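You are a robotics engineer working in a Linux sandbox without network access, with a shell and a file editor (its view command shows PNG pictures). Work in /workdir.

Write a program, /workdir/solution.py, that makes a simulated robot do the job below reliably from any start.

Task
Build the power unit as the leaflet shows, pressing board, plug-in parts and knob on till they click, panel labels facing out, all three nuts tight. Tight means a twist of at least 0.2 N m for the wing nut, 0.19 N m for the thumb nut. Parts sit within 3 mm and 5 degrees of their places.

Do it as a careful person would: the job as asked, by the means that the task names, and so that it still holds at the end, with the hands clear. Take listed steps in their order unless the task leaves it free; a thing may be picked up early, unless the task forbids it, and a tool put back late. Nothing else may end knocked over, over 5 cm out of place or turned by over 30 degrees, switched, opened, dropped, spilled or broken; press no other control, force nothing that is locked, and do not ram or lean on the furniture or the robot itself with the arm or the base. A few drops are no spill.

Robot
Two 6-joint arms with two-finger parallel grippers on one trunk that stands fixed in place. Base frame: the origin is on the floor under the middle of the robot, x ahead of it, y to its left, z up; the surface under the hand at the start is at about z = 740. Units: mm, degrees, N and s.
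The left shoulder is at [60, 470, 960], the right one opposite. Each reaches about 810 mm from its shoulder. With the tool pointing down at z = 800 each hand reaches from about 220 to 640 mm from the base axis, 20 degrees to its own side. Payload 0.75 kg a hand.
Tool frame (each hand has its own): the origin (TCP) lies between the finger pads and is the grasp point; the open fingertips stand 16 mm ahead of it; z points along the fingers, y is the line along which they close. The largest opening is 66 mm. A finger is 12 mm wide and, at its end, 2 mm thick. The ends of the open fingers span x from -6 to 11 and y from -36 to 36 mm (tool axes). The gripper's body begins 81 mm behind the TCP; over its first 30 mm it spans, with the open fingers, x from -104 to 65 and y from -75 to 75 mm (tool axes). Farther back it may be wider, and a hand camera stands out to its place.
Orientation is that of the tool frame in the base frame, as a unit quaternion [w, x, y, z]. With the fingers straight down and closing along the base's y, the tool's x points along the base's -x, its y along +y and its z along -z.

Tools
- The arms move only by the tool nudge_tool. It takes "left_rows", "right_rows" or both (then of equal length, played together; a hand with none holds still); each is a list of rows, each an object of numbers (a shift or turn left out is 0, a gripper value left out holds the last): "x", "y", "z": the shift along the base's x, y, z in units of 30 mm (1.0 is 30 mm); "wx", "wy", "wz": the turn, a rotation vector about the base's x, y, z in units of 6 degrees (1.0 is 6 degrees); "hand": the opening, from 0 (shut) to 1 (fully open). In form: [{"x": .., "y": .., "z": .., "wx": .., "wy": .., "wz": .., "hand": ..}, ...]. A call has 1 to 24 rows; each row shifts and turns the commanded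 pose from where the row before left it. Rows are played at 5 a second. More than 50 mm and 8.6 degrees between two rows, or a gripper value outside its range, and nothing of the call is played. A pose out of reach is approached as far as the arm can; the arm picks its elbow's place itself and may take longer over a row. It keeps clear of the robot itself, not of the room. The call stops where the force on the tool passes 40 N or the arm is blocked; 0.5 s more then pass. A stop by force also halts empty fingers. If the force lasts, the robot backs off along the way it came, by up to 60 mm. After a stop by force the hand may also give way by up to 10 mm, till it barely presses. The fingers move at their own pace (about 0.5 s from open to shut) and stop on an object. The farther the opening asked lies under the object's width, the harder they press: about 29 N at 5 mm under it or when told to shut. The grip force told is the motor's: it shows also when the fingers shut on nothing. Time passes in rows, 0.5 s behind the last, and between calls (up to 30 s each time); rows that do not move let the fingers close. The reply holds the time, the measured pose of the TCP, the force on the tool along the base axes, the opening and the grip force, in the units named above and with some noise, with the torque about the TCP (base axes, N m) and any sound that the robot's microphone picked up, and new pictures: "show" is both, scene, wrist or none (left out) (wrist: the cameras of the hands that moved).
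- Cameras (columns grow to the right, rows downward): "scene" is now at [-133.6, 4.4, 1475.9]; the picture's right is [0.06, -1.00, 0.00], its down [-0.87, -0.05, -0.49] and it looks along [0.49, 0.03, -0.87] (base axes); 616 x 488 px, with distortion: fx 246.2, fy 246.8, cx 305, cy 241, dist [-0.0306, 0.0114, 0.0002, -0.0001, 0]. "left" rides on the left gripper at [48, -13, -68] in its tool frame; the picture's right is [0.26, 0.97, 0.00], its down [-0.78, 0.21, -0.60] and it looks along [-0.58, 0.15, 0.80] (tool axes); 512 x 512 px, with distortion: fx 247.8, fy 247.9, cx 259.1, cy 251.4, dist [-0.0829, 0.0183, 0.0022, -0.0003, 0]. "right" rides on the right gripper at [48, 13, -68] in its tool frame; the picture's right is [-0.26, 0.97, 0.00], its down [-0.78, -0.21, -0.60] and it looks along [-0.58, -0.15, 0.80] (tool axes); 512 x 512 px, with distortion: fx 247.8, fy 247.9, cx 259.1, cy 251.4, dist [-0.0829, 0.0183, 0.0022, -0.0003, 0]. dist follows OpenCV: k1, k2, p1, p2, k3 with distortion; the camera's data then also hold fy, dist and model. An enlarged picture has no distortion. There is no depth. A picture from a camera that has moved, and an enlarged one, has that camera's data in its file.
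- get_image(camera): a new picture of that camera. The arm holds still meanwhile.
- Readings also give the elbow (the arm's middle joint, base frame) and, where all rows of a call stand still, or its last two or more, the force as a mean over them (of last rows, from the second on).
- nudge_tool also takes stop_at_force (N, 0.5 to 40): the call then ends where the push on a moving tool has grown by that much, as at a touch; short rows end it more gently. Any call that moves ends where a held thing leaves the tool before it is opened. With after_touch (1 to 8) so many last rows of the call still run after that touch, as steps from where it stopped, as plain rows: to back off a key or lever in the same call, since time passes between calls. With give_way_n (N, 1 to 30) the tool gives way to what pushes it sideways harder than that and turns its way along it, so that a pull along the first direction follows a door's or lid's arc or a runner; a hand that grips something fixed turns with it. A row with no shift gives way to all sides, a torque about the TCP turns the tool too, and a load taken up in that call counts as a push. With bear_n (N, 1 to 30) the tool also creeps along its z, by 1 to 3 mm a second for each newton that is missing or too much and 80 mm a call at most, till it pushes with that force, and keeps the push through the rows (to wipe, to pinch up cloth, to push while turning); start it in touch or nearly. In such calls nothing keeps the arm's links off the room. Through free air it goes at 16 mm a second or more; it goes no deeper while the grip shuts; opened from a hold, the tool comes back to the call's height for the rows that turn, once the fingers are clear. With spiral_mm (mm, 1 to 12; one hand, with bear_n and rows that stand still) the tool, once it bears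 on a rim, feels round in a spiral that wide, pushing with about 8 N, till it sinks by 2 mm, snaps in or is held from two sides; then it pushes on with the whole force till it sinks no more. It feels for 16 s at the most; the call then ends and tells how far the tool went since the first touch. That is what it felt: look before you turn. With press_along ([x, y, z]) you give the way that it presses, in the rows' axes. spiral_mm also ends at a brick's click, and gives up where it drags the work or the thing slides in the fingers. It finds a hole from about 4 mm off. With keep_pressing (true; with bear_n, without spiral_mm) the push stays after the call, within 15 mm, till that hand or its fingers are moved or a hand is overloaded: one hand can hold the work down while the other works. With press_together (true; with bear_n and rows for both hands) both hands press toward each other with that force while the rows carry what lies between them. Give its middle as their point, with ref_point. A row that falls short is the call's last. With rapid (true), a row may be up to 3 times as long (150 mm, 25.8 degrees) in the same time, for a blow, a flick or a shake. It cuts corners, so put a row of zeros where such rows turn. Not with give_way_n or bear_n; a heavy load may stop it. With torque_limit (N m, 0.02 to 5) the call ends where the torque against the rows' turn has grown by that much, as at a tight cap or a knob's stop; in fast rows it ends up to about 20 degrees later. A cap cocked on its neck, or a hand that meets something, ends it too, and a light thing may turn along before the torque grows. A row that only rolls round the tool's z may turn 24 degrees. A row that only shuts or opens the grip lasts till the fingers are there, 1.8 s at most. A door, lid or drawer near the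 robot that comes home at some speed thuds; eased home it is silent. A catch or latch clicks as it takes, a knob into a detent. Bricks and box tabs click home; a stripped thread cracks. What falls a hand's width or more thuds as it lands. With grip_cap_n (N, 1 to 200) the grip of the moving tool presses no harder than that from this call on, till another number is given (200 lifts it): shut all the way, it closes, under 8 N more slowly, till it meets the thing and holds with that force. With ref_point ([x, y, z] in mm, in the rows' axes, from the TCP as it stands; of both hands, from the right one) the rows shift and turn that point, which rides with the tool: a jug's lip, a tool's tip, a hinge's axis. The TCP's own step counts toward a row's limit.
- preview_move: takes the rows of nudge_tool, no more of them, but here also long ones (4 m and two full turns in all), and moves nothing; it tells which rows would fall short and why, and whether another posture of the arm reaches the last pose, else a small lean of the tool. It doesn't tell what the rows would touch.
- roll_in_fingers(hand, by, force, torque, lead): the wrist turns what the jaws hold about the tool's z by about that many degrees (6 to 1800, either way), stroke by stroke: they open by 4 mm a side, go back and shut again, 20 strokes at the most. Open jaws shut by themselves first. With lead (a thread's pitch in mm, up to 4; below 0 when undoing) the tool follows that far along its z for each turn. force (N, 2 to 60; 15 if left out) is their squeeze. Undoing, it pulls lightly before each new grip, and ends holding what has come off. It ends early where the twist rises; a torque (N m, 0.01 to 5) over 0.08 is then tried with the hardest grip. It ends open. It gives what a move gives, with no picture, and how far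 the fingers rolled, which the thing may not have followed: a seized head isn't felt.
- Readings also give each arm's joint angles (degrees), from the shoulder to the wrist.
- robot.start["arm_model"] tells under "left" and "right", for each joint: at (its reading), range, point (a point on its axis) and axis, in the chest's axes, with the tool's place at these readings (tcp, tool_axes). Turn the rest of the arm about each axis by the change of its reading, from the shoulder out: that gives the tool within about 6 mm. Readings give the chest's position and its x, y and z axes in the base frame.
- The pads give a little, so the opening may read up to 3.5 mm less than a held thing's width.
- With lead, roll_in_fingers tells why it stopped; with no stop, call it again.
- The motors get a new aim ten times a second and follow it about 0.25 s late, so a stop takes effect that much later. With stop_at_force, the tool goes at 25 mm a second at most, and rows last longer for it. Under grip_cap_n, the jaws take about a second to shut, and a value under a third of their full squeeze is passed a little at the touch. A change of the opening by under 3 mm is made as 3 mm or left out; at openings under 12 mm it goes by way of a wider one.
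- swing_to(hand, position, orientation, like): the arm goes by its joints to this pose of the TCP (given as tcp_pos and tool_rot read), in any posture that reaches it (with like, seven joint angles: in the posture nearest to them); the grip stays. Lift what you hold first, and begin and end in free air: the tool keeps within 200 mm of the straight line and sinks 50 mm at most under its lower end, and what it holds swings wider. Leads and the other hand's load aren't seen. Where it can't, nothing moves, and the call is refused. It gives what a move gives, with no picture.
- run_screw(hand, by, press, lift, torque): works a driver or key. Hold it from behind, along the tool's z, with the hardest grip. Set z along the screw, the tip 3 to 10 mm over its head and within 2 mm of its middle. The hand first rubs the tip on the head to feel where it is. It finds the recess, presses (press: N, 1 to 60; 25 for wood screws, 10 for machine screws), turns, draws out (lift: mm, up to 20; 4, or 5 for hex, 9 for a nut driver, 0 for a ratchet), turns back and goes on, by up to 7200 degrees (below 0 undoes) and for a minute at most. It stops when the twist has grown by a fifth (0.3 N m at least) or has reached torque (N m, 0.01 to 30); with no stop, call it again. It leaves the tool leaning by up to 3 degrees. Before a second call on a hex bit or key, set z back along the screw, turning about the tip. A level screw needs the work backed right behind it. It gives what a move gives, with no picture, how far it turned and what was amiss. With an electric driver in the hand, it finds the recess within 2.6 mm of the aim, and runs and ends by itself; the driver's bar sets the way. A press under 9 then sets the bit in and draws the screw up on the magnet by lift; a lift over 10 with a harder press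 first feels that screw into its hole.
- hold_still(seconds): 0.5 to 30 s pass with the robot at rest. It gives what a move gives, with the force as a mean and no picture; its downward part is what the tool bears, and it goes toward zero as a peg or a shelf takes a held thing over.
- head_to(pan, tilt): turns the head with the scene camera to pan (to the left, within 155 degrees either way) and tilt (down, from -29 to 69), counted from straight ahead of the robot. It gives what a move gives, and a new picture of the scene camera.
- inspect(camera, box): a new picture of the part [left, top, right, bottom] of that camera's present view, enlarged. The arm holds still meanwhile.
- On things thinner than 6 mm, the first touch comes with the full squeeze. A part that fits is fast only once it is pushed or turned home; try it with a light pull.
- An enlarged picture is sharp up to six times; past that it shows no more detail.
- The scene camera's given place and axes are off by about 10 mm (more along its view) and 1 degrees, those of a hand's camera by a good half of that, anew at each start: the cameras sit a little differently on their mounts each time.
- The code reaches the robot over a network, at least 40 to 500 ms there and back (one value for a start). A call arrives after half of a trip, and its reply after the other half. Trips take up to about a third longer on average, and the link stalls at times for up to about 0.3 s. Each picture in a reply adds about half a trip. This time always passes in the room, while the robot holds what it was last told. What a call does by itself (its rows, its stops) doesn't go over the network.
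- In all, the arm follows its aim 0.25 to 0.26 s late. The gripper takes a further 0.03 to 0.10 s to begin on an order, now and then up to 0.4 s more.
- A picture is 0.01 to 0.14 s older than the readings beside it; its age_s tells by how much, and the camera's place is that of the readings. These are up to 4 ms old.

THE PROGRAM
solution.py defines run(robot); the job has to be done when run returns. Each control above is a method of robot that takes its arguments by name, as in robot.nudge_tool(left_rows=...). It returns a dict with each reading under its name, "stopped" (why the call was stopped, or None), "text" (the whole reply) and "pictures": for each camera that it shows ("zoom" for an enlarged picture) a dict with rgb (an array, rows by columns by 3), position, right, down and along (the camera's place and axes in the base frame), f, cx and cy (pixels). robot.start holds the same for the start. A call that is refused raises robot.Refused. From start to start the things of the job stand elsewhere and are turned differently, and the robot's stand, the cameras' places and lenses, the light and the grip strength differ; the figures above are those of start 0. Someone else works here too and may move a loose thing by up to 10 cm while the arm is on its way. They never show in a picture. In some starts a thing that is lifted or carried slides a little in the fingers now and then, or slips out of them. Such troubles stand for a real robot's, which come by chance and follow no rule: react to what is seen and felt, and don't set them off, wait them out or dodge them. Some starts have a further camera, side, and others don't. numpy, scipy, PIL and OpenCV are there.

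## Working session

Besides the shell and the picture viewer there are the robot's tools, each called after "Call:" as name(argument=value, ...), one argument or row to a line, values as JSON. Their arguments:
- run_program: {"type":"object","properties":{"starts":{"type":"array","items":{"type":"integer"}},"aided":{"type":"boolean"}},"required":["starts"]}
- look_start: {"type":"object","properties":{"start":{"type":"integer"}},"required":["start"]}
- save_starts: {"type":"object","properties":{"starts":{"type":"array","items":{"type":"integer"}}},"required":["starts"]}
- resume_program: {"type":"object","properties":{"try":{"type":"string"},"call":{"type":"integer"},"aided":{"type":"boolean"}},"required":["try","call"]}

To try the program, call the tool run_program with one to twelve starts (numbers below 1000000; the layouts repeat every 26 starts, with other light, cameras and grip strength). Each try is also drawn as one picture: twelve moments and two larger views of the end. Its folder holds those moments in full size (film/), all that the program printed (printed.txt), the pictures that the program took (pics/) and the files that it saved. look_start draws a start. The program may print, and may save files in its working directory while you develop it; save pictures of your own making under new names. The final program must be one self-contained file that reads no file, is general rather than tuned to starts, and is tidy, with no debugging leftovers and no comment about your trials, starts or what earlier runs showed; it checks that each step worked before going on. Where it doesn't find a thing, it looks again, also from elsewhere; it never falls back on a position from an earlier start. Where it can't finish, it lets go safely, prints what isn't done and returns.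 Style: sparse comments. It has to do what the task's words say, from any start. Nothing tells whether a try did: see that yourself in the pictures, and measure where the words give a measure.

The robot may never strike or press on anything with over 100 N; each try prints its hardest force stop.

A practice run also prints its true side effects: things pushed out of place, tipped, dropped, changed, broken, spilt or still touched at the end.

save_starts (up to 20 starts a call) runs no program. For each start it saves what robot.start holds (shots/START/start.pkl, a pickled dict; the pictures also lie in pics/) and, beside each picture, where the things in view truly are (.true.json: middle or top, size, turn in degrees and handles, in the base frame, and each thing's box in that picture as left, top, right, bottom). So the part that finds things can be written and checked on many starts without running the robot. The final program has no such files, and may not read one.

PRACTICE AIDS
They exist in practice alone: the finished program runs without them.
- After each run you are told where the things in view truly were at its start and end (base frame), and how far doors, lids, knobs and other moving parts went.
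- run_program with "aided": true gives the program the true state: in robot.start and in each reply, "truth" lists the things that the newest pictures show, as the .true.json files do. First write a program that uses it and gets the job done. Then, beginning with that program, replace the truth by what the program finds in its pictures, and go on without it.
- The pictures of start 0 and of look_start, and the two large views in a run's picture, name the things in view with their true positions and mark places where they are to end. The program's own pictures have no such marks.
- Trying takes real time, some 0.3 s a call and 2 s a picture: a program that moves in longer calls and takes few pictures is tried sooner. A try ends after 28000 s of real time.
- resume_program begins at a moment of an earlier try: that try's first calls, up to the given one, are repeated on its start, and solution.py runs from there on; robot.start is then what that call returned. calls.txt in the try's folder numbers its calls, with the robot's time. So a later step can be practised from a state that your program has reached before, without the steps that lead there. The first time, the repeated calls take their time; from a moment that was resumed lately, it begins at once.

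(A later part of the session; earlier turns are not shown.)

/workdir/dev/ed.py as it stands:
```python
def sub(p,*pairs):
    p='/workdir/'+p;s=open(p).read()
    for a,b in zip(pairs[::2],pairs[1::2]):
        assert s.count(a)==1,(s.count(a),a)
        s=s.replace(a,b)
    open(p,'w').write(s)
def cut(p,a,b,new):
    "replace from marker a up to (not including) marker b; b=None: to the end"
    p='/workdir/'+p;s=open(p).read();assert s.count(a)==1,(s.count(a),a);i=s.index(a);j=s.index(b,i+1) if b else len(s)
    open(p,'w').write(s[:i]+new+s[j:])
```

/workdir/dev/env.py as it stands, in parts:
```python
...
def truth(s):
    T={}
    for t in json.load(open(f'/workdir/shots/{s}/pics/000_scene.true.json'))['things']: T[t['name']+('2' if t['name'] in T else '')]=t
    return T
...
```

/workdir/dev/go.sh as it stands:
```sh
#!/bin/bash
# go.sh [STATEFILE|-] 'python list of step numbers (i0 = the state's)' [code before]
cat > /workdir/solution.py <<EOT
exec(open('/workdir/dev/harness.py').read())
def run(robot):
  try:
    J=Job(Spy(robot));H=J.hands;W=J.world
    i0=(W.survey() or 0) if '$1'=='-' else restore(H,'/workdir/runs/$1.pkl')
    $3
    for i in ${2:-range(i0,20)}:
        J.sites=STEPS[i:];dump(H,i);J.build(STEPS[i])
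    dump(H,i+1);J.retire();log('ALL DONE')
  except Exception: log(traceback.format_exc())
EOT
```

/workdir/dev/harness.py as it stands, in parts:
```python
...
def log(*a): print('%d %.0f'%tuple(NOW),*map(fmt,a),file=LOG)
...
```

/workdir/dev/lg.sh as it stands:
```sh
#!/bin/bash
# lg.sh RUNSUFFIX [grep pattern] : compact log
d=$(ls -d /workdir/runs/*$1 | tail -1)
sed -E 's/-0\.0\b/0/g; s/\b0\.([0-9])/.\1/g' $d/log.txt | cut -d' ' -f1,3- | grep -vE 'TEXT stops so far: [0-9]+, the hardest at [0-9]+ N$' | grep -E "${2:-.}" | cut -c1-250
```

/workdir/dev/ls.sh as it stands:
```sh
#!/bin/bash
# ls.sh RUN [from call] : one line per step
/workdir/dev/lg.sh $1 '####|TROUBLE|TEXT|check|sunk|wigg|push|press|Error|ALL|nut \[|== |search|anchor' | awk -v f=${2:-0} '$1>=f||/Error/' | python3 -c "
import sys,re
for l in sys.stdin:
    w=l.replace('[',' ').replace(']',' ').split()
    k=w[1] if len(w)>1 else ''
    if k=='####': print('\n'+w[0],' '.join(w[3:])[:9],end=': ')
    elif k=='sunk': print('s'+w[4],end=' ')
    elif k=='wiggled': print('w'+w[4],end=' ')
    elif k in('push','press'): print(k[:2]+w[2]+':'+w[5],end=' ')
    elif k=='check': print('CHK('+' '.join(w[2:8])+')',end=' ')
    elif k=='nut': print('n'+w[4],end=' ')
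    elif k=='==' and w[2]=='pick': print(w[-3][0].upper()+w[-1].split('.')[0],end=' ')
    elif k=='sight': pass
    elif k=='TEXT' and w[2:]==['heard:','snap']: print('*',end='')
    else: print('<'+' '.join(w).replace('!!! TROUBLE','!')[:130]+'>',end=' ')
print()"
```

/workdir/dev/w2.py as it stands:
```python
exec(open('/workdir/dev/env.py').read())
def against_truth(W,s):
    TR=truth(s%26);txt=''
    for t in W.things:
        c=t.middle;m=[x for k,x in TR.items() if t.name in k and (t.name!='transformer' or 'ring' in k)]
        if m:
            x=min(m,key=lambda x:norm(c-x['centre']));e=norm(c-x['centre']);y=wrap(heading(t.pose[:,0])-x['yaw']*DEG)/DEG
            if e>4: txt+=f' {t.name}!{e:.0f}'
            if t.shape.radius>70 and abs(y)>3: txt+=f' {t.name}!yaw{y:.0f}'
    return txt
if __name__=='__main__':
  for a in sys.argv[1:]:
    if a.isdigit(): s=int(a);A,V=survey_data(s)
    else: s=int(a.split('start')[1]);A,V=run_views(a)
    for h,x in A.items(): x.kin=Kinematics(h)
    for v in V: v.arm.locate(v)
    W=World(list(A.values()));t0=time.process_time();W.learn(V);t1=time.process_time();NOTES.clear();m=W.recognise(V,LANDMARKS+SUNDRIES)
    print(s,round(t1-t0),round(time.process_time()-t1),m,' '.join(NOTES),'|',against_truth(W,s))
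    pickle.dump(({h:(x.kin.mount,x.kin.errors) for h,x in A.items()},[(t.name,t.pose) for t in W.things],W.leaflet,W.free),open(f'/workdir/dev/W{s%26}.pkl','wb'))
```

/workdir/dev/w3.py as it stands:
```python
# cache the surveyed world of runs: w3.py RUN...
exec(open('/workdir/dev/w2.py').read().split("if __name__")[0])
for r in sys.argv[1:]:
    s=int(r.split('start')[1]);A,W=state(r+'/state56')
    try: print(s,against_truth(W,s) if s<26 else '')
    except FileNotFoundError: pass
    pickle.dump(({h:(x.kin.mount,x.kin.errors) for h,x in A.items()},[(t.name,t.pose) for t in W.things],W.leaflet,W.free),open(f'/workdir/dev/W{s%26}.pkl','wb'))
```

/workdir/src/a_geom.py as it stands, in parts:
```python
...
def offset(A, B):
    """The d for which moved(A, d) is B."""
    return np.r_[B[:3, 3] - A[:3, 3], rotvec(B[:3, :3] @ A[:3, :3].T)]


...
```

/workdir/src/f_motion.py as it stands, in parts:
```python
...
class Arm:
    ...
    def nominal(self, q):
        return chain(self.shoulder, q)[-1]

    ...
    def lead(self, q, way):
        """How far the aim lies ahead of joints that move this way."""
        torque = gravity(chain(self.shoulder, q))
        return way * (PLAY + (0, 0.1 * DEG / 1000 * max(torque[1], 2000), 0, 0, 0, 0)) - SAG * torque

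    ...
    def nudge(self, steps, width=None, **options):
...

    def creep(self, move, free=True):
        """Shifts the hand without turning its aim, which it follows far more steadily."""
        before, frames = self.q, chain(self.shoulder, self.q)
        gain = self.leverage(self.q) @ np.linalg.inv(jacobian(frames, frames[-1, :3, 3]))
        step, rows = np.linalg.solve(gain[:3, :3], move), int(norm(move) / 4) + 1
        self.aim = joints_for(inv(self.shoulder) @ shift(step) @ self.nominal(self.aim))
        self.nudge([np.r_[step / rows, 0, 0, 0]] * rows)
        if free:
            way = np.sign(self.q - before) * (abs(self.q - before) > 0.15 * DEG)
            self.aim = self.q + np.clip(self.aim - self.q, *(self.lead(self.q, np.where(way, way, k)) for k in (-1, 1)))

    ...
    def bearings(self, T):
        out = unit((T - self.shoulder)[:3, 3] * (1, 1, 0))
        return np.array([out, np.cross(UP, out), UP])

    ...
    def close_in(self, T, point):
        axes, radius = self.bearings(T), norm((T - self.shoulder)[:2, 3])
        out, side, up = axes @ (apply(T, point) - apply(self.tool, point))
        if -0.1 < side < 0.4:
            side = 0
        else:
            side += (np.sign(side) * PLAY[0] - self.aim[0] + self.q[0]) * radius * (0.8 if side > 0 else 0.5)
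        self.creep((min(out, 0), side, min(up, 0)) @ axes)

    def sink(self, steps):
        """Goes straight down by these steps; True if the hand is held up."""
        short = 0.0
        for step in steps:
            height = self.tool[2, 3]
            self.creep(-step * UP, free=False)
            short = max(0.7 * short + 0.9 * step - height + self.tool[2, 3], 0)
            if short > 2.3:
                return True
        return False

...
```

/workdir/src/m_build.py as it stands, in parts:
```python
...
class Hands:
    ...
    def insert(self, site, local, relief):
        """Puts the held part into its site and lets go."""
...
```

Call:
resume_program(
  try="037_start19",
  call=89,
  aided=true,
)

```text
start 19: the program ran to its end; ended at 237 s after 70 calls; force stops 0; side effects: none; picture: runs/038_start19/film.png
truly, at the start (base frame, mm): unit chassis middle [446.0, 150.0, 781.0], turned -90.0 degrees; white transformer seat middle [300.0, 163.0, 747.0], turned -92.0 degrees; ring transformer middle [584.0, 228.0, 755.0], turned 2.0 degrees; clamp disc middle [296.0, 84.0, 744.0], turned 11.0 degrees; case fan middle [609.0, -296.0, 765.0], turned -134.0 degrees; white front panel middle [490.0, 455.0, 775.0], turned -90.0 degrees; black rear panel middle [530.0, 455.0, 775.0], turned -90.0 degrees; unit lid middle [352.0, 493.0, 753.0], turned 78.0 degrees; main board middle [526.0, -79.0, 752.0], turned -86.0 degrees; blue capacitor middle [417.0, -150.0, 752.0], turned 167.0 degrees; blue capacitor middle [367.0, -354.0, 752.0], turned -12.0 degrees; yellow choke middle [352.0, -287.0, 751.0], turned -164.0 degrees; red relay middle [460.0, -234.0, 751.0], turned -144.0 degrees; black heat sink middle [258.0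, -211.0, 756.0], turned 125.0 degrees; white fuse middle [276.0, -75.0, 755.0], turned -90.0 degrees; white fuse middle [312.0, -75.0, 755.0], turned -90.0 degrees
truly, at the end (base frame, mm): unit chassis middle [446.0, 150.0, 781.0], turned -90.0 degrees; white transformer seat middle [494.0, 230.0, 753.0], turned -93.0 degrees; ring transformer middle [584.0, 228.0, 755.0], turned 2.0 degrees; clamp disc middle [296.0, 84.0, 744.0], turned 11.0 degrees; case fan middle [609.0, -296.0, 765.0], turned -134.0 degrees; white front panel middle [490.0, 455.0, 775.0], turned -90.0 degrees; black rear panel middle [530.0, 455.0, 775.0], turned -90.0 degrees; unit lid middle [352.0, 493.0, 753.0], turned 78.0 degrees; main board middle [460.0, 110.0, 764.0], turned -89.0 degrees; blue capacitor middle [417.0, -150.0, 752.0], turned 167.0 degrees; blue capacitor middle [367.0, -354.0, 752.0], turned -12.0 degrees; yellow choke middle [352.0, -287.0, 751.0], turned -164.0 degrees; red relay middle [460.0, -234.0, 751.0], turned -144.0 degrees; black heat sink middle [258.0, -211.0, 756.0], turned 125.0 degrees; white fuse middle [276.0, -75.0, 755.0], turned -90.0 degrees; white fuse middle [312.0, -75.0, 755.0], turned -90.0 degrees
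```

```bash
cd /workdir && dev/lg.sh 038_start19 | cut -c1-90 | head -40; awk '$1>=95 && $1<=118' runs/038_start19/trace.txt
```

```text
89 #### STATE 1 board
89 == pick board 2.98 right 22 9.98
94 sight board .89 .59 540 [.5 .1 -.7 -.2 .2 .0]
98 at [-.8 .5 .6 -.5 .1 -.5]
99 grip 23.10 32.70
101 held .76 467 [-.2 1.0 -.4 -.3 .2 -.4] 23.10
101 put 2.65 False [420.0 -56.0 740.0]
103 held .71 469 [-.1 -.2 .2 -.1 .2 .0] 23.10
112 down [2.3 .9 3.4 1.2 -1.0 0]
115 == pick board 1.29 left 22 20.02
118 sight board .90 .53 492 [2.7 1.4 -.7 .1 0 -.1]
122 at [.1 0 1.2 .1 .0 .2]
123 grip 23.10 32.70
125 held .80 479 [.1 .9 -.2 -.5 .1 .0] 23.10
125 put .88 True [456.3 112.2 751.8]
129 held .79 479 [0 0 .0 -.1 -.1 0] 23.10
130 unit .72 151 [.0 .1 .1 .1 .0 0]
133 held .80 483 [.0 0 0 0 0 0] 23.10
134 unit .85 219 [.3 .1 .3 -.1 -.1 .0]
135 at [1.6 -.4 .2 -.4 -.5 .0]
139 at [.4 .5 .5 .6 -.1 .3]
143 at [-.8 0 -1.0 -.2 .1 .4]
147 sunk [.3 .1 .8 -.1 -.2 .2]
148 push 8 [0 .6 .5 .0 -.2 .5] [-3.5 4.0 8.9]
149 held .80 484 [-.1 .1 -.1 -.4 -.4 -.2] 23.10
150 push 14 [-.5 .6 .2 -.2 .2 .5] [-.9 1.2 14.7]
151 held .81 482 [.0 .1 -.1 -.1 .0 -.1] 23.10
152   TEXT heard: snap
152 push 20 [-.1 .4 -.9 -.2 -.2 .6] [3.6 -1.8 19.0]
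156 unit .88 251 [-.2 .2 .0 0 .1 0]
157 sight board .89 .65 495 [-.2 -.4 .2 .0 .5 .1]
157 check [0 -.1 -.1 0 .1 .6] heard: snap
157 #### STATE 2 transformer
159 ALL DONE
95 r 1 [2.3 -7.4 -10.1] [526.9 -68.8 781.2] [41.5 60.6 41.5 -3.7 71.2 -141.0] [2.3 2.1 3.1] 33.7
96 r 2 [-0.9 1.0 -9.0] [526.0 -71.3 771.3] [41.4 61.7 41.2 -3.9 71.2 -140.5] [-6.0 -6.1 4.0] 33.7
97 r 3 [0.0 -0.0 -9.1] [527.5 -72.0 764.0] [41.4 62.4 41.3 -4.3 70.3 -139.7] [-2.1 -1.5 3.2] 33.7
98 r 3 [-1.3 1.5 -8.8] [526.0 -70.7 755.8] [41.6 63.0 41.8 -4.4 69.2 -139.5] [-2.9 -3.3 3.6] 33.7
99 r 2 [0.0 0.0 0.0] [525.6 -69.8 755.0] [41.7 63.0 41.8 -4.3 69.0 -139.6] [4.2 3.9 4.9] 23.1
100 r 3 [5.6 6.1 45.1] [526.4 -68.1 775.4] [41.7 61.4 41.1 -4.0 71.0 -140.3] [2.2 2.1 -6.3] 23.1
102 r 17 [-102.3 18.8 -14.1] [425.2 -52.9 785.9] [49.9 61.0 39.8 -3.6 88.0 -38.4] [-1.0 -1.7 2.4] 23.1
104 r 2 [5.9 -1.9 5.1] [424.3 -55.7 771.8] [49.8 60.1 44.3 -3.6 83.6 -37.9] [13.7 17.1 -5.5] 23.1
105 r 3 [1.0 -1.6 -11.2] [425.5 -56.8 765.7] [49.7 60.0 45.6 -3.7 81.9 -37.9] [10.9 12.9 -4.2] 23.1
106 r 1 [-0.0 0.0 -2.5] [426.8 -57.4 764.4] [49.5 60.0 45.8 -3.7 81.5 -37.9] [10.1 10.9 -3.1] 23.1
107 r 1 [-0.0 0.0 -2.5] [426.2 -58.0 761.8] [49.5 60.0 46.4 -3.7 80.9 -38.0] [5.7 7.0 -3.4] 23.1
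108 r 1 [-0.0 0.0 -2.5] [427.0 -57.4 761.5] [49.5 60.0 46.4 -3.7 80.7 -38.0] [9.2 11.2 -2.9] 23.1
109 r 1 [-0.0 0.0 -2.5] [427.6 -56.8 761.3] [49.5 60.0 46.4 -3.7 80.4 -38.0] [7.1 8.8 -2.3] 23.1
110 r 1 [-0.0 0.0 -2.5] [426.9 -57.3 759.0] [49.5 60.0 46.8 -3.7 80.0 -38.0] [2.1 2.5 -1.2] 23.1
111 r 1 [-0.0 0.0 -2.5] [427.5 -56.6 759.0] [49.5 60.0 46.8 -3.7 79.8 -38.0] [0.3 0.5 0.1] 23.1
112 r 1 [-0.0 0.0 -2.5] [428.0 -56.2 758.9] [49.5 60.0 46.9 -3.7 79.6 -38.0] [3.5 6.2 2.1] 23.1
113 r 2 [2.0 1.2 9.3] [428.2 -56.0 758.8] [49.5 60.0 46.9 -3.7 79.5 -37.9] [1.7 3.3 -3.1] 23.1
114 r 2 [0.0 0.0 0.0] [428.4 -56.2 757.2] [49.5 60.0 47.2 -3.8 79.1 -38.0] [11.1 14.3 -4.2] 35.2
115 r 4 [2.3 1.6 46.3] [430.4 -55.0 798.1] [49.4 56.1 46.9 -3.8 82.3 -38.7] [3.4 4.7 -4.5] 35.2
116 r 14 [-126.8 -420.7 200.0] [312.1 -473.5 1021.6] [-0.3 -19.5 114.8 0.2 85.3 -0.3] [7.2 0.9 1.8] 35.2
117 l 16 [118.3 -534.4 -227.7] [428.1 -58.4 790.0] [-52.2 60.4 42.8 -11.7 59.2 -137.7] [-10.1 12.6 1.4] 34.1
```

```bash
cd /workdir && dev/lg.sh 037_start11 | awk '$1>=1120 && $1<=1184' | cut -c1-75 | paste - - ; dev/lg.sh 037_start16 'sunk|wigg| at ' | awk '$1>=1413 && $1<=1454' | cut -c1-75 | paste - -
```

```text
1120 unit .55 389 [-8.4 -15.6 .8 .3 0 -4.0]	1123 sight rear panel .94 .68 489 [.2 .0 .0 0 .0 -.2]
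1123 evidence [615.5 365.7] [117.0 -31.3]	1123 votes [398.2 .0]
1123 == pick rear panel .23 left 2 .83	1125 sight rear panel .65 .63 546 [.2 .8 .0 .0 .0 .1]
1129 at [.1 .1 1.3 .0 .1 .1]	1130 grip 1.60 31.00
1132 held .83 227 [-.2 -.1 .1 0 -.3 -.5] 1.60	1132 put .20 True [584.3 249.1 746.6]
1137 fingers .59 213 [-1.1 .3 -.3 .0 0 .2]	1140 anchor [1.6 0 -.6 .0 .9 -.3]
1140 held .74 794 [1.6 0 -.6 .0 .9 -.3] 1.60	1141 unit .69 197 [2.3 -1.7 1.4 -.2 -.1 .1]
1144 held .76 226 [0 .0 0 0 0 .0] 1.60	1145 unit .66 213 [-.7 .3 -.3 -.1 .2 -.2]
1146 at [.2 1.1 -.3 0 -.6 -.1]	1150 at [-.3 .3 -2.4 .0 .6 .3]
1154 at [.4 1.1 -.4 .4 .9 .3]	1158 sunk [.0 .5 46.3 .3 .7 .5]
1159 wiggled [-2.0 -.9 43.4 .2 .9 .4]	1160 sunk [-1.8 -.7 43.6 .2 .9 .4]
1161 wiggled [-2.0 .7 37.9 .3 .9 .4]	1163 sunk [-1.8 .4 35.9 .2 .8 .5]
1164 wiggled [-2.1 -.7 29.7 .2 .5 .5]	1166 sunk [-1.7 .0 27.1 .2 .4 .5]
1167 wiggled [-1.9 -.9 22.5 .2 .2 .5]	1168 sunk [-1.7 -.9 22.4 .1 .2 .6]
1169 wiggled [-1.4 .5 17.0 .2 0 .7]	1171 sunk [-1.5 .4 15.2 .0 -.1 .5]
1172 wiggled [-1.5 .2 11.0 0 -.3 .5]	1173 sunk [-1.5 .4 11.4 0 -.2 .5]
1174 wiggled [-1.5 .1 7.2 -.1 -.4 .6]	1175 sunk [-1.1 .5 8.2 -.1 -.4 .6]
1176 wiggled [-1.0 -.5 3.7 -.2 -.8 .4]	1177 sunk [-.8 -.6 3.5 -.2 -.8 .5]
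1183 unit .75 299 [-1.6 1.1 -1.9 .1 .0 .1]	1184 sight rear panel .92 .80 375 [-1.0 .7 -4.0 .2 1.0 -.6]
1184 check [-.2 -.5 -.1 0 .1 0] 	1184 #### STATE 16 lid
1184 == pick lid .26 left 13 .81	
1419 at [-.5 -.3 .7 -.1 -.2 -.1]	1423 at [-.7 -1.9 2.9 -.3 -.4 .0]
1427 at [-.9 1.3 .6 .0 .2 -.6]	1428 sunk [-.1 .3 64.9 -.2 0 -.6]
1429 wiggled [-.2 -.3 58.4 .1 .1 -.8]	1433 sunk [-.1 -.9 44.0 -.2 -.2 -.6]
1434 wiggled [-1.0 -.7 38.6 .3 -.1 -.6]	1435 sunk [-.9 -.5 38.3 .3 -.1 -.5]
1436 wiggled [-.9 -.1 31.6 .6 -.1 -.6]	1437 sunk [-.7 -.3 31.6 .5 -.1 -.5]
1438 wiggled [-.9 -.4 25.6 .9 -.1 -.6]	1440 sunk [-.3 -1.1 24.0 .7 -.3 -.5]
1441 wiggled [-.4 -.6 17.9 1.0 -.4 -.5]	1442 sunk [-.4 -.4 18.2 1.1 -.4 -.5]
1443 wiggled [-.6 .3 10.8 1.5 -.3 -.5]	1444 sunk [-.6 .4 10.8 1.5 -.3 -.4]
1445 wiggled [-.6 -.1 6.1 1.8 -.4 -.5]	1447 sunk [.0 -.6 4.7 1.7 -.6 -.5]
```

```bash
cd /workdir && cat > /tmp/e.py <<'E'
import sys;sys.path.insert(0,'/workdir/dev')
from ed import *
sub('src/f_motion.py','''    def creep(self, move, free=True):
        """Shifts the hand without turning its aim, which it follows far more steadily."""
''','''    def take_up_play(self):
        """Brings the shoulder's aim to where that joint is about to sink."""
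        before, play = self.aim, (self.q + self.lead(self.q, 0.8) - self.aim) * (0, 1, 0, 0, 0, 0)
        if play[1] > 0.25 * DEG:
            self.aim = before + play
            log("play", play[1] / DEG)  #D
            self.nudge([offset(self.nominal(before), self.nominal(self.aim))])

    def creep(self, move, free=True):
        """Shifts the hand down without turning its aim, which it follows far more steadily."""
''','''        axes, radius = self.bearings(T)''','''        self.take_up_play()
        axes, radius = self.bearings(T)''','''        short = 0.0
''','''        short = 0.0
        self.take_up_play()
''')
E
python3 /tmp/e.py; dev/go.sh -; python3 dev/lint.py
```

```text
attr? {'SPREAD', 'CORNER', 'from_rotvec', 'setter', 'CELLS', 'from_matrix'}
name? set() unused set()
2396 lines; long: 6
```

Call:
run_program(
  starts=[17,21,22,23,25,0,2,4,6,7,12,24],
  aided=true,
)

```text
start 17: the program ran to its end; ended at 1350 s after 1054 calls; force stops 0; side effects: none; picture: runs/039_start17/film.png
truly, at the start (base frame, mm): unit chassis middle [483.0, 121.0, 781.0], turned -91.0 degrees; white transformer seat middle [319.0, 250.0, 747.0], turned -90.0 degrees; ring transformer middle [446.0, -119.0, 755.0], turned 24.0 degrees; clamp disc middle [297.0, 13.0, 744.0], turned 174.0 degrees; case fan middle [498.0, -370.0, 765.0], turned -140.0 degrees; white front panel middle [540.0, 405.0, 775.0], turned -90.0 degrees; black rear panel middle [580.0, 405.0, 775.0], turned -90.0 degrees; unit lid middle [413.0, 511.0, 753.0], turned -89.0 degrees; main board middle [582.0, -124.0, 752.0], turned -106.0 degrees; blue capacitor middle [641.0, 27.0, 752.0], turned -98.0 degrees; blue capacitor middle [370.0, -435.0, 752.0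], turned -67.0 degrees; yellow choke middle [410.0, -316.0, 751.0], turned -124.0 degrees; red relay middle [284.0, -180.0, 751.0], turned 84.0 degrees; black heat sink middle [361.0, -241.0, 756.0], turned -152.0 degrees; white fuse middle [326.0, -125.0, 755.0], turned -90.0 degrees; white fuse middle [362.0, -125.0, 755.0], turned -90.0 degrees
truly, at the end (base frame, mm): unit chassis middle [363.0, 72.0, 781.0], turned -77.0 degrees; white transformer seat middle [391.0, 161.0, 753.0], turned -100.0 degrees; ring transformer middle [391.0, 162.0, 764.0], turned -12.0 degrees; clamp disc middle [392.0, 162.0, 783.0], turned 43.0 degrees; case fan middle [498.0, -370.0, 765.0], turned -140.0 degrees; white front panel middle [540.0, 405.0, 775.0], turned -90.0 degrees; black rear panel middle [580.0, 405.0, 775.0], turned -90.0 degrees; unit lid middle [413.0, 511.0, 753.0], turned -89.0 degrees; main board middle [386.0, 37.0, 764.0], turned -76.0 degrees; blue capacitor middle [377.0, 86.0, 776.0], turned -76.0 degrees; blue capacitor middle [413.0, 95.0, 776.0], turned -76.0 degrees; yellow choke middle [338.0, 74.0, 765.0], turned -76.0 degrees; red relay middle [344.0, 33.0, 770.0], turned -76.0 degrees; black heat sink middle [433.0, 13.0, 770.0], turned 104.0 degrees; white fuse middle [358.0, -15.0, 766.0], turned -76.0 degrees; white fuse middle [389.0, -7.0, 766.0], turned -76.0 degrees

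start 21: the program ran to its end; ended at 1607 s after 1063 calls; force stops 0; side effects: none; picture: runs/039_start21/film.png
truly, at the start (base frame, mm): unit chassis middle [476.0, 252.0, 781.0], turned -91.0 degrees; white transformer seat middle [314.0, 355.0, 747.0], turned -93.0 degrees; ring transformer middle [312.0, 274.0, 755.0], turned -154.0 degrees; clamp disc middle [316.0, 174.0, 744.0], turned -50.0 degrees; case fan middle [498.0, -160.0, 765.0], turned 28.0 degrees; white front panel middle [540.0, 555.0, 775.0], turned -90.0 degrees; black rear panel middle [580.0, 555.0, 775.0], turned -90.0 degrees; unit lid middle [361.0, 569.0, 753.0], turned -95.0 degrees; main board middle [633.0, -66.0, 752.0], turned -165.0 degrees; blue capacitor middle [414.0, 68.0, 752.0], turned -44.0 degrees; blue capacitor middle [634.0, 93.0, 752.0], turned -111.0 degrees; yellow choke middle [286.0, -219.0, 751.0], turned 157.0 degrees; red relay middle [432.0, 1.0, 751.0], turned -148.0 degrees; black heat sink middle [341.0, -82.0, 756.0], turned 45.0 degrees; white fuse middle [326.0, 25.0, 755.0], turned -90.0 degrees; white fuse middle [362.0, 25.0, 755.0], turned -90.0 degrees
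truly, at the end (base frame, mm): unit chassis middle [423.0, 250.0, 781.0], turned -115.0 degrees; ring transformer middle [500.0, 302.0, 764.0], turned 145.0 degrees; clamp disc middle [500.0, 301.0, 783.0], turned -90.0 degrees; case fan middle [498.0, -160.0, 765.0], turned 28.0 degrees; white front panel middle [540.0, 555.0, 775.0], turned -90.0 degrees; black rear panel middle [580.0, 555.0, 775.0], turned -90.0 degrees; unit lid middle [361.0, 569.0, 753.0], turned -95.0 degrees; main board middle [418.0, 208.0, 764.0], turned -116.0 degrees; blue capacitor middle [442.0, 252.0, 776.0], turned -116.0 degrees; blue capacitor middle [476.0, 236.0, 776.0], turned -115.0 degrees; yellow choke middle [405.0, 267.0, 765.0], turned -116.0 degrees; red relay middle [383.0, 231.0, 770.0], turned -116.0 degrees; black heat sink middle [440.0, 160.0, 770.0], turned 65.0 degrees; white fuse middle [326.0, 25.0, 755.0], turned -90.0 degrees; white fuse middle [393.0, 172.0, 772.0], turned -116.0 degrees; wing nut middle [501.0, 302.0, 795.0], turned -143.0 degrees

start 22: the program ran to its end; ended at 1015 s after 724 calls; force stops 0; side effects: none; picture: runs/039_start22/film.png
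truly, at the start (base frame, mm): unit chassis middle [453.0, 154.0, 781.0], turned -89.0 degrees; white transformer seat middle [268.0, 219.0, 747.0], turned -101.0 degrees; ring transformer middle [269.0, 101.0, 755.0], turned -127.0 degrees; clamp disc middle [404.0, -164.0, 744.0], turned 48.0 degrees; case fan middle [480.0, -336.0, 765.0], turned 54.0 degrees; white front panel middle [490.0, 455.0, 775.0], turned -90.0 degrees; black rear panel middle [530.0, 455.0, 775.0], turned -90.0 degrees; unit lid middle [339.0, 453.0, 753.0], turned -100.0 degrees; main board middle [530.0, -121.0, 752.0], turned -83.0 degrees; blue capacitor middle [287.0, -236.0, 752.0], turned 150.0 degrees; blue capacitor middle [545.0, -293.0, 752.0], turned 149.0 degrees; yellow choke middle [588.0, 66.0, 751.0], turned 120.0 degrees; red relay middle [355.0, -372.0, 751.0], turned 152.0 degrees; black heat sink middle [412.0, -248.0, 756.0], turned 179.0 degrees; white fuse middle [276.0, -75.0, 755.0], turned -90.0 degrees; white fuse middle [312.0, -75.0, 755.0], turned -90.0 degrees
truly, at the end (base frame, mm): unit chassis middle [452.0, 155.0, 781.0], turned -89.0 degrees; white transformer seat middle [498.0, 236.0, 753.0], turned -122.0 degrees; ring transformer middle [498.0, 235.0, 764.0], turned -127.0 degrees; clamp disc middle [498.0, 236.0, 783.0], turned 65.0 degrees; case fan middle [480.0, -336.0, 765.0], turned 54.0 degrees; white front panel middle [490.0, 455.0, 775.0], turned -90.0 degrees; black rear panel middle [530.0, 455.0, 775.0], turned -90.0 degrees; unit lid middle [339.0, 453.0, 753.0], turned -100.0 degrees; main board middle [467.0, 115.0, 764.0], turned -88.0 degrees; blue capacitor middle [287.0, -236.0, 752.0], turned 150.0 degrees; blue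 capacitor middle [545.0, -293.0, 752.0], turned 149.0 degrees; yellow choke middle [428.0, 162.0, 765.0], turned -88.0 degrees; red relay middle [355.0, -372.0, 751.0], turned 152.0 degrees; black heat sink middle [412.0, -248.0, 756.0], turned 179.0 degrees; white fuse middle [276.0, -75.0, 755.0], turned -90.0 degrees; white fuse middle [312.0, -75.0, 755.0], turned -90.0 degrees

start 23: the program ran to its end; ended at 1212 s after 902 calls; force stops 0; side effects: none; picture: runs/039_start23/film.png
truly, at the start (base frame, mm): unit chassis middle [484.0, 144.0, 781.0], turned -179.0 degrees; white transformer seat middle [270.0, 214.0, 747.0], turned 96.0 degrees; ring transformer middle [275.0, 102.0, 755.0], turned -167.0 degrees; clamp disc middle [275.0, -11.0, 744.0], turned 98.0 degrees; case fan middle [377.0, -82.0, 765.0], turned -61.0 degrees; white front panel middle [490.0, 405.0, 775.0], turned -90.0 degrees; black rear panel middle [530.0, 405.0, 775.0], turned -90.0 degrees; unit lid middle [352.0, 415.0, 753.0], turned 82.0 degrees; main board middle [533.0, -126.0, 752.0], turned -101.0 degrees; blue capacitor middle [705.0, -271.0, 752.0], turned -85.0 degrees; blue capacitor middle [429.0, -258.0, 752.0], turned 42.0 degrees; yellow choke middle [513.0, -282.0, 751.0], turned -5.0 degrees; red relay middle [294.0, -247.0, 751.0], turned 64.0 degrees; black heat sink middle [369.0, -276.0, 756.0], turned -87.0 degrees; white fuse middle [276.0, -125.0, 755.0], turned -90.0 degrees; white fuse middle [312.0, -125.0, 755.0], turned -90.0 degrees
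truly, at the end (base frame, mm): unit chassis middle [418.0, 169.0, 781.0], turned -161.0 degrees; white transformer seat middle [510.0, 150.0, 753.0], turned -137.0 degrees; ring transformer middle [511.0, 149.0, 764.0], turned -179.0 degrees; clamp disc middle [510.0, 150.0, 783.0], turned 179.0 degrees; case fan middle [377.0, -82.0, 765.0], turned -61.0 degrees; white front panel middle [490.0, 405.0, 775.0], turned -90.0 degrees; black rear panel middle [530.0, 405.0, 775.0], turned -90.0 degrees; unit lid middle [352.0, 415.0, 753.0], turned 82.0 degrees; main board middle [385.0, 143.0, 764.0], turned -161.0 degrees; blue capacitor middle [446.0, 122.0, 776.0], turned -161.0 degrees; blue capacitor middle [433.0, 158.0, 776.0], turned -160.0 degrees; yellow choke middle [418.0, 195.0, 765.0], turned -161.0 degrees; red relay middle [269.0, 7.0, 756.0], turned -60.0 degrees; black heat sink middle [366.0, 94.0, 770.0], turned 19.0 degrees; white fuse middle [276.0, -125.0, 755.0], turned -90.0 degrees; white fuse middle [312.0, -125.0, 755.0], turned -90.0 degrees

start 25: the program ran to its end; ended at 2628 s after 2017 calls; force stops 0; side effects: none; picture: runs/039_start25/film.png
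truly, at the start (base frame, mm): unit chassis middle [520.0, 168.0, 781.0], turned -178.0 degrees; white transformer seat middle [332.0, 250.0, 747.0], turned -91.0 degrees; ring transformer middle [348.0, 336.0, 755.0], turned 7.0 degrees; clamp disc middle [291.0, 174.0, 744.0], turned 110.0 degrees; case fan middle [468.0, 8.0, 765.0], turned -16.0 degrees; white front panel middle [540.0, 455.0, 775.0], turned -90.0 degrees; black rear panel middle [580.0, 455.0, 775.0], turned -90.0 degrees; unit lid middle [380.0, 540.0, 753.0], turned 113.0 degrees; main board middle [593.0, -91.0, 752.0], turned -97.0 degrees; blue capacitor middle [256.0, -40.0, 752.0], turned 171.0 degrees; blue capacitor middle [458.0, -124.0, 761.0], turned -65.0 degrees; yellow choke middle [472.0, -300.0, 751.0], turned -26.0 degrees; red relay middle [364.0, -196.0, 751.0], turned -177.0 degrees; black heat sink middle [430.0, -223.0, 756.0], turned 130.0 degrees; white fuse middle [326.0, -75.0, 755.0], turned -90.0 degrees; white fuse middle [362.0, -75.0, 755.0], turned -90.0 degrees
truly, at the end (base frame, mm): unit chassis middle [447.0, 209.0, 781.0], turned -151.0 degrees; white transformer seat middle [541.0, 207.0, 753.0], turned 34.0 degrees; ring transformer middle [540.0, 206.0, 764.0], turned 154.0 degrees; clamp disc middle [540.0, 206.0, 783.0], turned -125.0 degrees; case fan middle [504.0, 271.0, 771.0], turned -151.0 degrees; white front panel middle [416.0, 262.0, 777.0], turned -151.0 degrees; black rear panel middle [491.0, 131.0, 777.0], turned -151.0 degrees; unit lid middle [453.0, 196.0, 821.0], turned -150.0 degrees; main board middle [419.0, 177.0, 764.0], turned -151.0 degrees; blue capacitor middle [464.0, 200.0, 776.0], turned -150.0 degrees; blue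 capacitor middle [482.0, 167.0, 776.0], turned -151.0 degrees; red relay middle [404.0, 216.0, 770.0], turned -150.0 degrees; black heat sink middle [409.0, 125.0, 770.0], turned -151.0 degrees; thumb nut middle [344.0, 135.0, 817.0], turned -101.0 degrees; thumb nut middle [564.0, 258.0, 817.0], turned -146.0 degrees; orange knob middle [369.0, 203.0, 822.0], turned -91.0 degrees

start 0: the program ran to its end; ended at 2503 s after 1783 calls; force stops 1, the hardest at 40 N; side effects: none; picture: runs/039_start0/film.png
truly, at the start (base frame, mm): unit chassis middle [487.0, 263.0, 781.0], turned -96.0 degrees; white transformer seat middle [270.0, 414.0, 747.0], turned -168.0 degrees; ring transformer middle [315.0, 256.0, 755.0], turned -89.0 degrees; clamp disc middle [353.0, -60.0, 744.0], turned 168.0 degrees; case fan middle [296.0, -135.0, 765.0], turned -46.0 degrees; white front panel middle [490.0, 555.0, 775.0], turned -90.0 degrees; black rear panel middle [530.0, 555.0, 775.0], turned -90.0 degrees; unit lid middle [346.0, 636.0, 753.0], turned -79.0 degrees; main board middle [530.0, 7.0, 752.0], turned -87.0 degrees; blue capacitor middle [426.0, 49.0, 752.0], turned 85.0 degrees; blue capacitor middle [465.0, -241.0, 752.0], turned 132.0 degrees; yellow choke middle [353.0, -271.0, 751.0], turned 86.0 degrees; red relay middle [572.0, -174.0, 751.0], turned 159.0 degrees; black heat sink middle [398.0, -164.0, 756.0], turned 60.0 degrees; white fuse middle [276.0, 25.0, 755.0], turned -90.0 degrees; white fuse middle [312.0, 25.0, 755.0], turned -90.0 degrees
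truly, at the end (base frame, mm): unit chassis middle [476.0, 264.0, 781.0], turned -101.0 degrees; white front panel middle [416.0, 274.0, 777.0], turned -101.0 degrees; unit lid middle [490.0, 261.0, 821.0], turned -101.0 degrees; thumb nut middle [465.0, 137.0, 817.0], turned 3.0 degrees; thumb nut middle [514.0, 384.0, 817.0], turned 23.0 degrees; orange knob middle [430.0, 201.0, 822.0], turned 141.0 degrees; green terminal plug middle [380.0, 211.0, 758.0], turned -101.0 degrees; leaflet middle [715.0, 171.0, 873.0], turned -91.0 degrees

start 2: the program ran to its end; ended at 2436 s after 1757 calls; force stops 0; side effects: none; picture: runs/039_start2/film.png
truly, at the start (base frame, mm): unit chassis middle [519.0, 204.0, 781.0], turned -92.0 degrees; white transformer seat middle [363.0, 311.0, 747.0], turned -173.0 degrees; ring transformer middle [310.0, 222.0, 755.0], turned 27.0 degrees; clamp disc middle [355.0, 69.0, 744.0], turned -96.0 degrees; case fan middle [671.0, -180.0, 765.0], turned -2.0 degrees; white front panel middle [490.0, 505.0, 775.0], turned -90.0 degrees; black rear panel middle [530.0, 505.0, 775.0], turned -90.0 degrees; unit lid middle [336.0, 560.0, 753.0], turned -63.0 degrees; main board middle [505.0, -42.0, 752.0], turned -70.0 degrees; blue capacitor middle [372.0, -19.0, 752.0], turned -168.0 degrees; blue capacitor middle [498.0, -286.0, 752.0], turned 63.0 degrees; yellow choke middle [297.0, -180.0, 751.0], turned 153.0 degrees; red relay middle [628.0, -88.0, 751.0], turned -40.0 degrees; black heat sink middle [420.0, -207.0, 756.0], turned -49.0 degrees; white fuse middle [276.0, -25.0, 755.0], turned -90.0 degrees; white fuse middle [312.0, -25.0, 755.0], turned -90.0 degrees
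truly, at the end (base frame, mm): unit chassis middle [445.0, 197.0, 781.0], turned -124.0 degrees; white front panel middle [395.0, 231.0, 777.0], turned -124.0 degrees; unit lid middle [457.0, 189.0, 821.0], turned -124.0 degrees; main board middle [435.0, 156.0, 764.0], turned -124.0 degrees; thumb nut middle [387.0, 85.0, 817.0], turned -120.0 degrees; thumb nut middle [528.0, 294.0, 817.0], turned 19.0 degrees; orange knob middle [378.0, 158.0, 822.0], turned 70.0 degrees; green terminal plug middle [337.0, 186.0, 758.0], turned -124.0 degrees

start 4: the program ran to its end; ended at 888 s after 668 calls; force stops 0; side effects: wj cap1 is still touched; picture: runs/039_start4/film.png
truly, at the start (base frame, mm): unit chassis middle [448.0, 114.0, 781.0], turned -85.0 degrees; white transformer seat middle [255.0, 197.0, 747.0], turned -101.0 degrees; ring transformer middle [250.0, 118.0, 755.0], turned -170.0 degrees; clamp disc middle [254.0, 32.0, 744.0], turned -88.0 degrees; case fan middle [635.0, -223.0, 765.0], turned -84.0 degrees; white front panel middle [490.0, 405.0, 775.0], turned -90.0 degrees; black rear panel middle [530.0, 405.0, 775.0], turned -90.0 degrees; unit lid middle [346.0, 415.0, 753.0], turned -86.0 degrees; main board middle [510.0, -132.0, 752.0], turned -93.0 degrees; blue capacitor middle [622.0, -13.0, 752.0], turned 37.0 degrees; blue capacitor middle [614.0, -154.0, 752.0], turned -103.0 degrees; yellow choke middle [536.0, -285.0, 751.0], turned 26.0 degrees; red relay middle [406.0, -305.0, 751.0], turned -7.0 degrees; black heat sink middle [275.0, -249.0, 756.0], turned 76.0 degrees; white fuse middle [276.0, -125.0, 755.0], turned -90.0 degrees; white fuse middle [312.0, -125.0, 755.0], turned -90.0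 degrees
truly, at the end (base frame, mm): unit chassis middle [447.0, 115.0, 781.0], turned -84.0 degrees; white transformer seat middle [486.0, 199.0, 753.0], turned -108.0 degrees; ring transformer middle [488.0, 199.0, 764.0], turned 157.0 degrees; clamp disc middle [487.0, 199.0, 783.0], turned -77.0 degrees; case fan middle [635.0, -223.0, 765.0], turned -84.0 degrees; white front panel middle [490.0, 405.0, 775.0], turned -90.0 degrees; black rear panel middle [530.0, 405.0, 775.0], turned -90.0 degrees; unit lid middle [346.0, 415.0, 753.0], turned -86.0 degrees; main board middle [466.0, 77.0, 764.0], turned -84.0 degrees; blue capacitor middle [619.0, -19.0, 984.0], turned 10.0 degrees; blue capacitor middle [614.0, -154.0, 752.0], turned -103.0 degrees; yellow choke middle [423.0, 120.0, 765.0], turned -84.0 degrees; red relay middle [406.0, -305.0, 751.0], turned -7.0 degrees; black heat sink middle [275.0, -249.0, 756.0], turned 76.0 degrees; white fuse middle [276.0, -125.0, 755.0], turned -90.0 degrees; white fuse middle [312.0, -125.0, 755.0], turned -90.0 degrees

start 6: the program ran to its end; ended at 2258 s after 1721 calls; force stops 0; side effects: none; picture: runs/039_start6/film.png
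truly, at the start (base frame, mm): unit chassis middle [430.0, 217.0, 781.0], turned -87.0 degrees; white transformer seat middle [262.0, 315.0, 747.0], turned -96.0 degrees; ring transformer middle [260.0, 193.0, 755.0], turned -24.0 degrees; clamp disc middle [251.0, 54.0, 744.0], turned 158.0 degrees; case fan middle [474.0, -262.0, 765.0], turned -120.0 degrees; white front panel middle [490.0, 505.0, 775.0], turned -90.0 degrees; black rear panel middle [530.0, 505.0, 775.0], turned -90.0 degrees; unit lid middle [324.0, 518.0, 753.0], turned 78.0 degrees; main board middle [667.0, -115.0, 752.0], turned -125.0 degrees; blue capacitor middle [584.0, 140.0, 752.0], turned -42.0 degrees; blue capacitor middle [232.0, -268.0, 752.0], turned 34.0 degrees; yellow choke middle [465.0, -47.0, 751.0], turned -101.0 degrees; red relay middle [554.0, -301.0, 751.0], turned 89.0 degrees; black heat sink middle [602.0, 61.0, 756.0], turned 83.0 degrees; white fuse middle [276.0, -25.0, 755.0], turned -90.0 degrees; white fuse middle [312.0, -25.0, 755.0], turned -90.0 degrees
truly, at the end (base frame, mm): unit chassis middle [427.0, 219.0, 781.0], turned -87.0 degrees; white front panel middle [367.0, 215.0, 777.0], turned -87.0 degrees; unit lid middle [442.0, 218.0, 821.0], turned -87.0 degrees; thumb nut middle [435.0, 345.0, 817.0], turned -36.0 degrees; thumb nut middle [447.0, 94.0, 817.0], turned 83.0 degrees; orange knob middle [398.0, 146.0, 822.0], turned 109.0 degrees; green terminal plug middle [347.0, 145.0, 758.0], turned -87.0 degrees

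start 7: the program ran to its end; ended at 2826 s after 1938 calls; force stops 0; side effects: none; picture: runs/039_start7/film.png
truly, at the start (base frame, mm): unit chassis middle [438.0, 223.0, 781.0], turned -87.0 degrees; white transformer seat middle [249.0, 164.0, 747.0], turned -131.0 degrees; ring transformer middle [593.0, 172.0, 755.0], turned -14.0 degrees; clamp disc middle [375.0, -117.0, 744.0], turned -115.0 degrees; case fan middle [601.0, -194.0, 765.0], turned 45.0 degrees; white front panel middle [490.0, 505.0, 775.0], turned -90.0 degrees; black rear panel middle [530.0, 505.0, 775.0], turned -90.0 degrees; unit lid middle [332.0, 577.0, 753.0], turned -88.0 degrees; main board middle [552.0, -21.0, 752.0], turned 95.0 degrees; blue capacitor middle [259.0, 96.0, 752.0], turned -2.0 degrees; blue capacitor middle [273.0, 240.0, 752.0], turned 16.0 degrees; yellow choke middle [373.0, 12.0, 751.0], turned 78.0 degrees; red relay middle [285.0, -115.0, 751.0], turned 20.0 degrees; black heat sink middle [404.0, -294.0, 756.0], turned 12.0 degrees; white fuse middle [276.0, -25.0, 755.0], turned -90.0 degrees; white fuse middle [312.0, -25.0, 755.0], turned -90.0 degrees
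truly, at the end (base frame, mm): unit chassis middle [428.0, 226.0, 781.0], turned -91.0 degrees; white front panel middle [367.0, 227.0, 777.0], turned -91.0 degrees; unit lid middle [443.0, 225.0, 821.0], turned -91.0 degrees; main board middle [442.0, 186.0, 764.0], turned -91.0 degrees; thumb nut middle [444.0, 352.0, 817.0], turned 148.0 degrees; thumb nut middle [441.0, 100.0, 817.0], turned -123.0 degrees; orange knob middle [394.0, 156.0, 822.0], turned 167.0 degrees; green terminal plug middle [344.0, 157.0, 758.0], turned -90.0 degrees

start 12: the program ran to its end; ended at 1271 s after 840 calls; force stops 0; side effects: none; picture: runs/039_start12/film.png
truly, at the start (base frame, mm): unit chassis middle [469.0, 244.0, 781.0], turned -178.0 degrees; white transformer seat middle [265.0, 328.0, 747.0], turned -109.0 degrees; ring transformer middle [268.0, 228.0, 755.0], turned 41.0 degrees; clamp disc middle [251.0, 143.0, 744.0], turned -89.0 degrees; case fan middle [296.0, -119.0, 765.0], turned -66.0 degrees; white front panel middle [490.0, 505.0, 775.0], turned -90.0 degrees; black rear panel middle [530.0, 505.0, 775.0], turned -90.0 degrees; unit lid middle [363.0, 556.0, 753.0], turned -92.0 degrees; main board middle [509.0, -22.0, 752.0], turned -89.0 degrees; blue capacitor middle [389.0, -99.0, 752.0], turned 177.0 degrees; blue capacitor middle [612.0, -233.0, 752.0], turned 154.0 degrees; yellow choke middle [525.0, -261.0, 751.0], turned 102.0 degrees; red relay middle [640.0, -137.0, 751.0], turned 148.0 degrees; black heat sink middle [515.0, -186.0, 756.0], turned 112.0 degrees; white fuse middle [276.0, -25.0, 755.0], turned -90.0 degrees; white fuse middle [312.0, -25.0, 755.0], turned -90.0 degrees
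truly, at the end (base frame, mm): unit chassis middle [469.0, 244.0, 781.0], turned -178.0 degrees; white transformer seat middle [550.0, 198.0, 753.0], turned -57.0 degrees; ring transformer middle [550.0, 197.0, 764.0], turned 92.0 degrees; clamp disc middle [550.0, 198.0, 783.0], turned -44.0 degrees; case fan middle [296.0, -119.0, 765.0], turned -66.0 degrees; white front panel middle [490.0, 505.0, 775.0], turned -90.0 degrees; black rear panel middle [530.0, 505.0, 775.0], turned -90.0 degrees; unit lid middle [363.0, 556.0, 753.0], turned -92.0 degrees; main board middle [429.0, 229.0, 764.0], turned -179.0 degrees; blue capacitor middle [389.0, -99.0, 752.0], turned 177.0 degrees; blue capacitor middle [612.0, -233.0, 752.0], turned 154.0 degrees; yellow choke middle [449.0, -183.0, 751.0], turned 85.0 degrees; red relay middle [640.0, -137.0, 751.0], turned 148.0 degrees; black heat sink middle [514.0, -186.0, 756.0], turned 112.0 degrees; white fuse middle [276.0, -25.0, 755.0], turned -90.0 degrees; white fuse middle [312.0, -25.0, 755.0], turned -90.0 degrees

start 24: the program ran to its end; ended at 2681 s after 1850 calls; force stops 0; side effects: none; picture: runs/039_start24/film.png
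truly, at the start (base frame, mm): unit chassis middle [481.0, 72.0, 781.0], turned 8.0 degrees; white transformer seat middle [386.0, 234.0, 747.0], turned -90.0 degrees; ring transformer middle [276.0, 81.0, 755.0], turned -19.0 degrees; clamp disc middle [474.0, 233.0, 744.0], turned -111.0 degrees; case fan middle [406.0, -215.0, 765.0], turned 96.0 degrees; white front panel middle [490.0, 405.0, 775.0], turned -90.0 degrees; black rear panel middle [530.0, 405.0, 775.0], turned -90.0 degrees; unit lid middle [323.0, 425.0, 753.0], turned -79.0 degrees; main board middle [515.0, -133.0, 752.0], turned -92.0 degrees; blue capacitor middle [538.0, -389.0, 752.0], turned -106.0 degrees; blue capacitor middle [283.0, -368.0, 752.0], turned 91.0 degrees; yellow choke middle [443.0, -398.0, 751.0], turned 74.0 degrees; red relay middle [365.0, -280.0, 751.0], turned 96.0 degrees; black heat sink middle [577.0, -270.0, 756.0], turned -39.0 degrees; white fuse middle [276.0, -125.0, 755.0], turned -90.0 degrees; white fuse middle [312.0, -125.0, 755.0], turned -90.0 degrees
truly, at the end (base frame, mm): unit chassis middle [405.0, 100.0, 781.0], turned 25.0 degrees; unit lid middle [398.0, 111.0, 821.0], turned 25.0 degrees; thumb nut middle [285.0, 59.0, 817.0], turned -109.0 degrees; thumb nut middle [513.0, 166.0, 817.0], turned -149.0 degrees; orange knob middle [482.0, 98.0, 822.0], turned 71.0 degrees; green terminal plug middle [504.0, 54.0, 758.0], turned 25.0 degrees
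```

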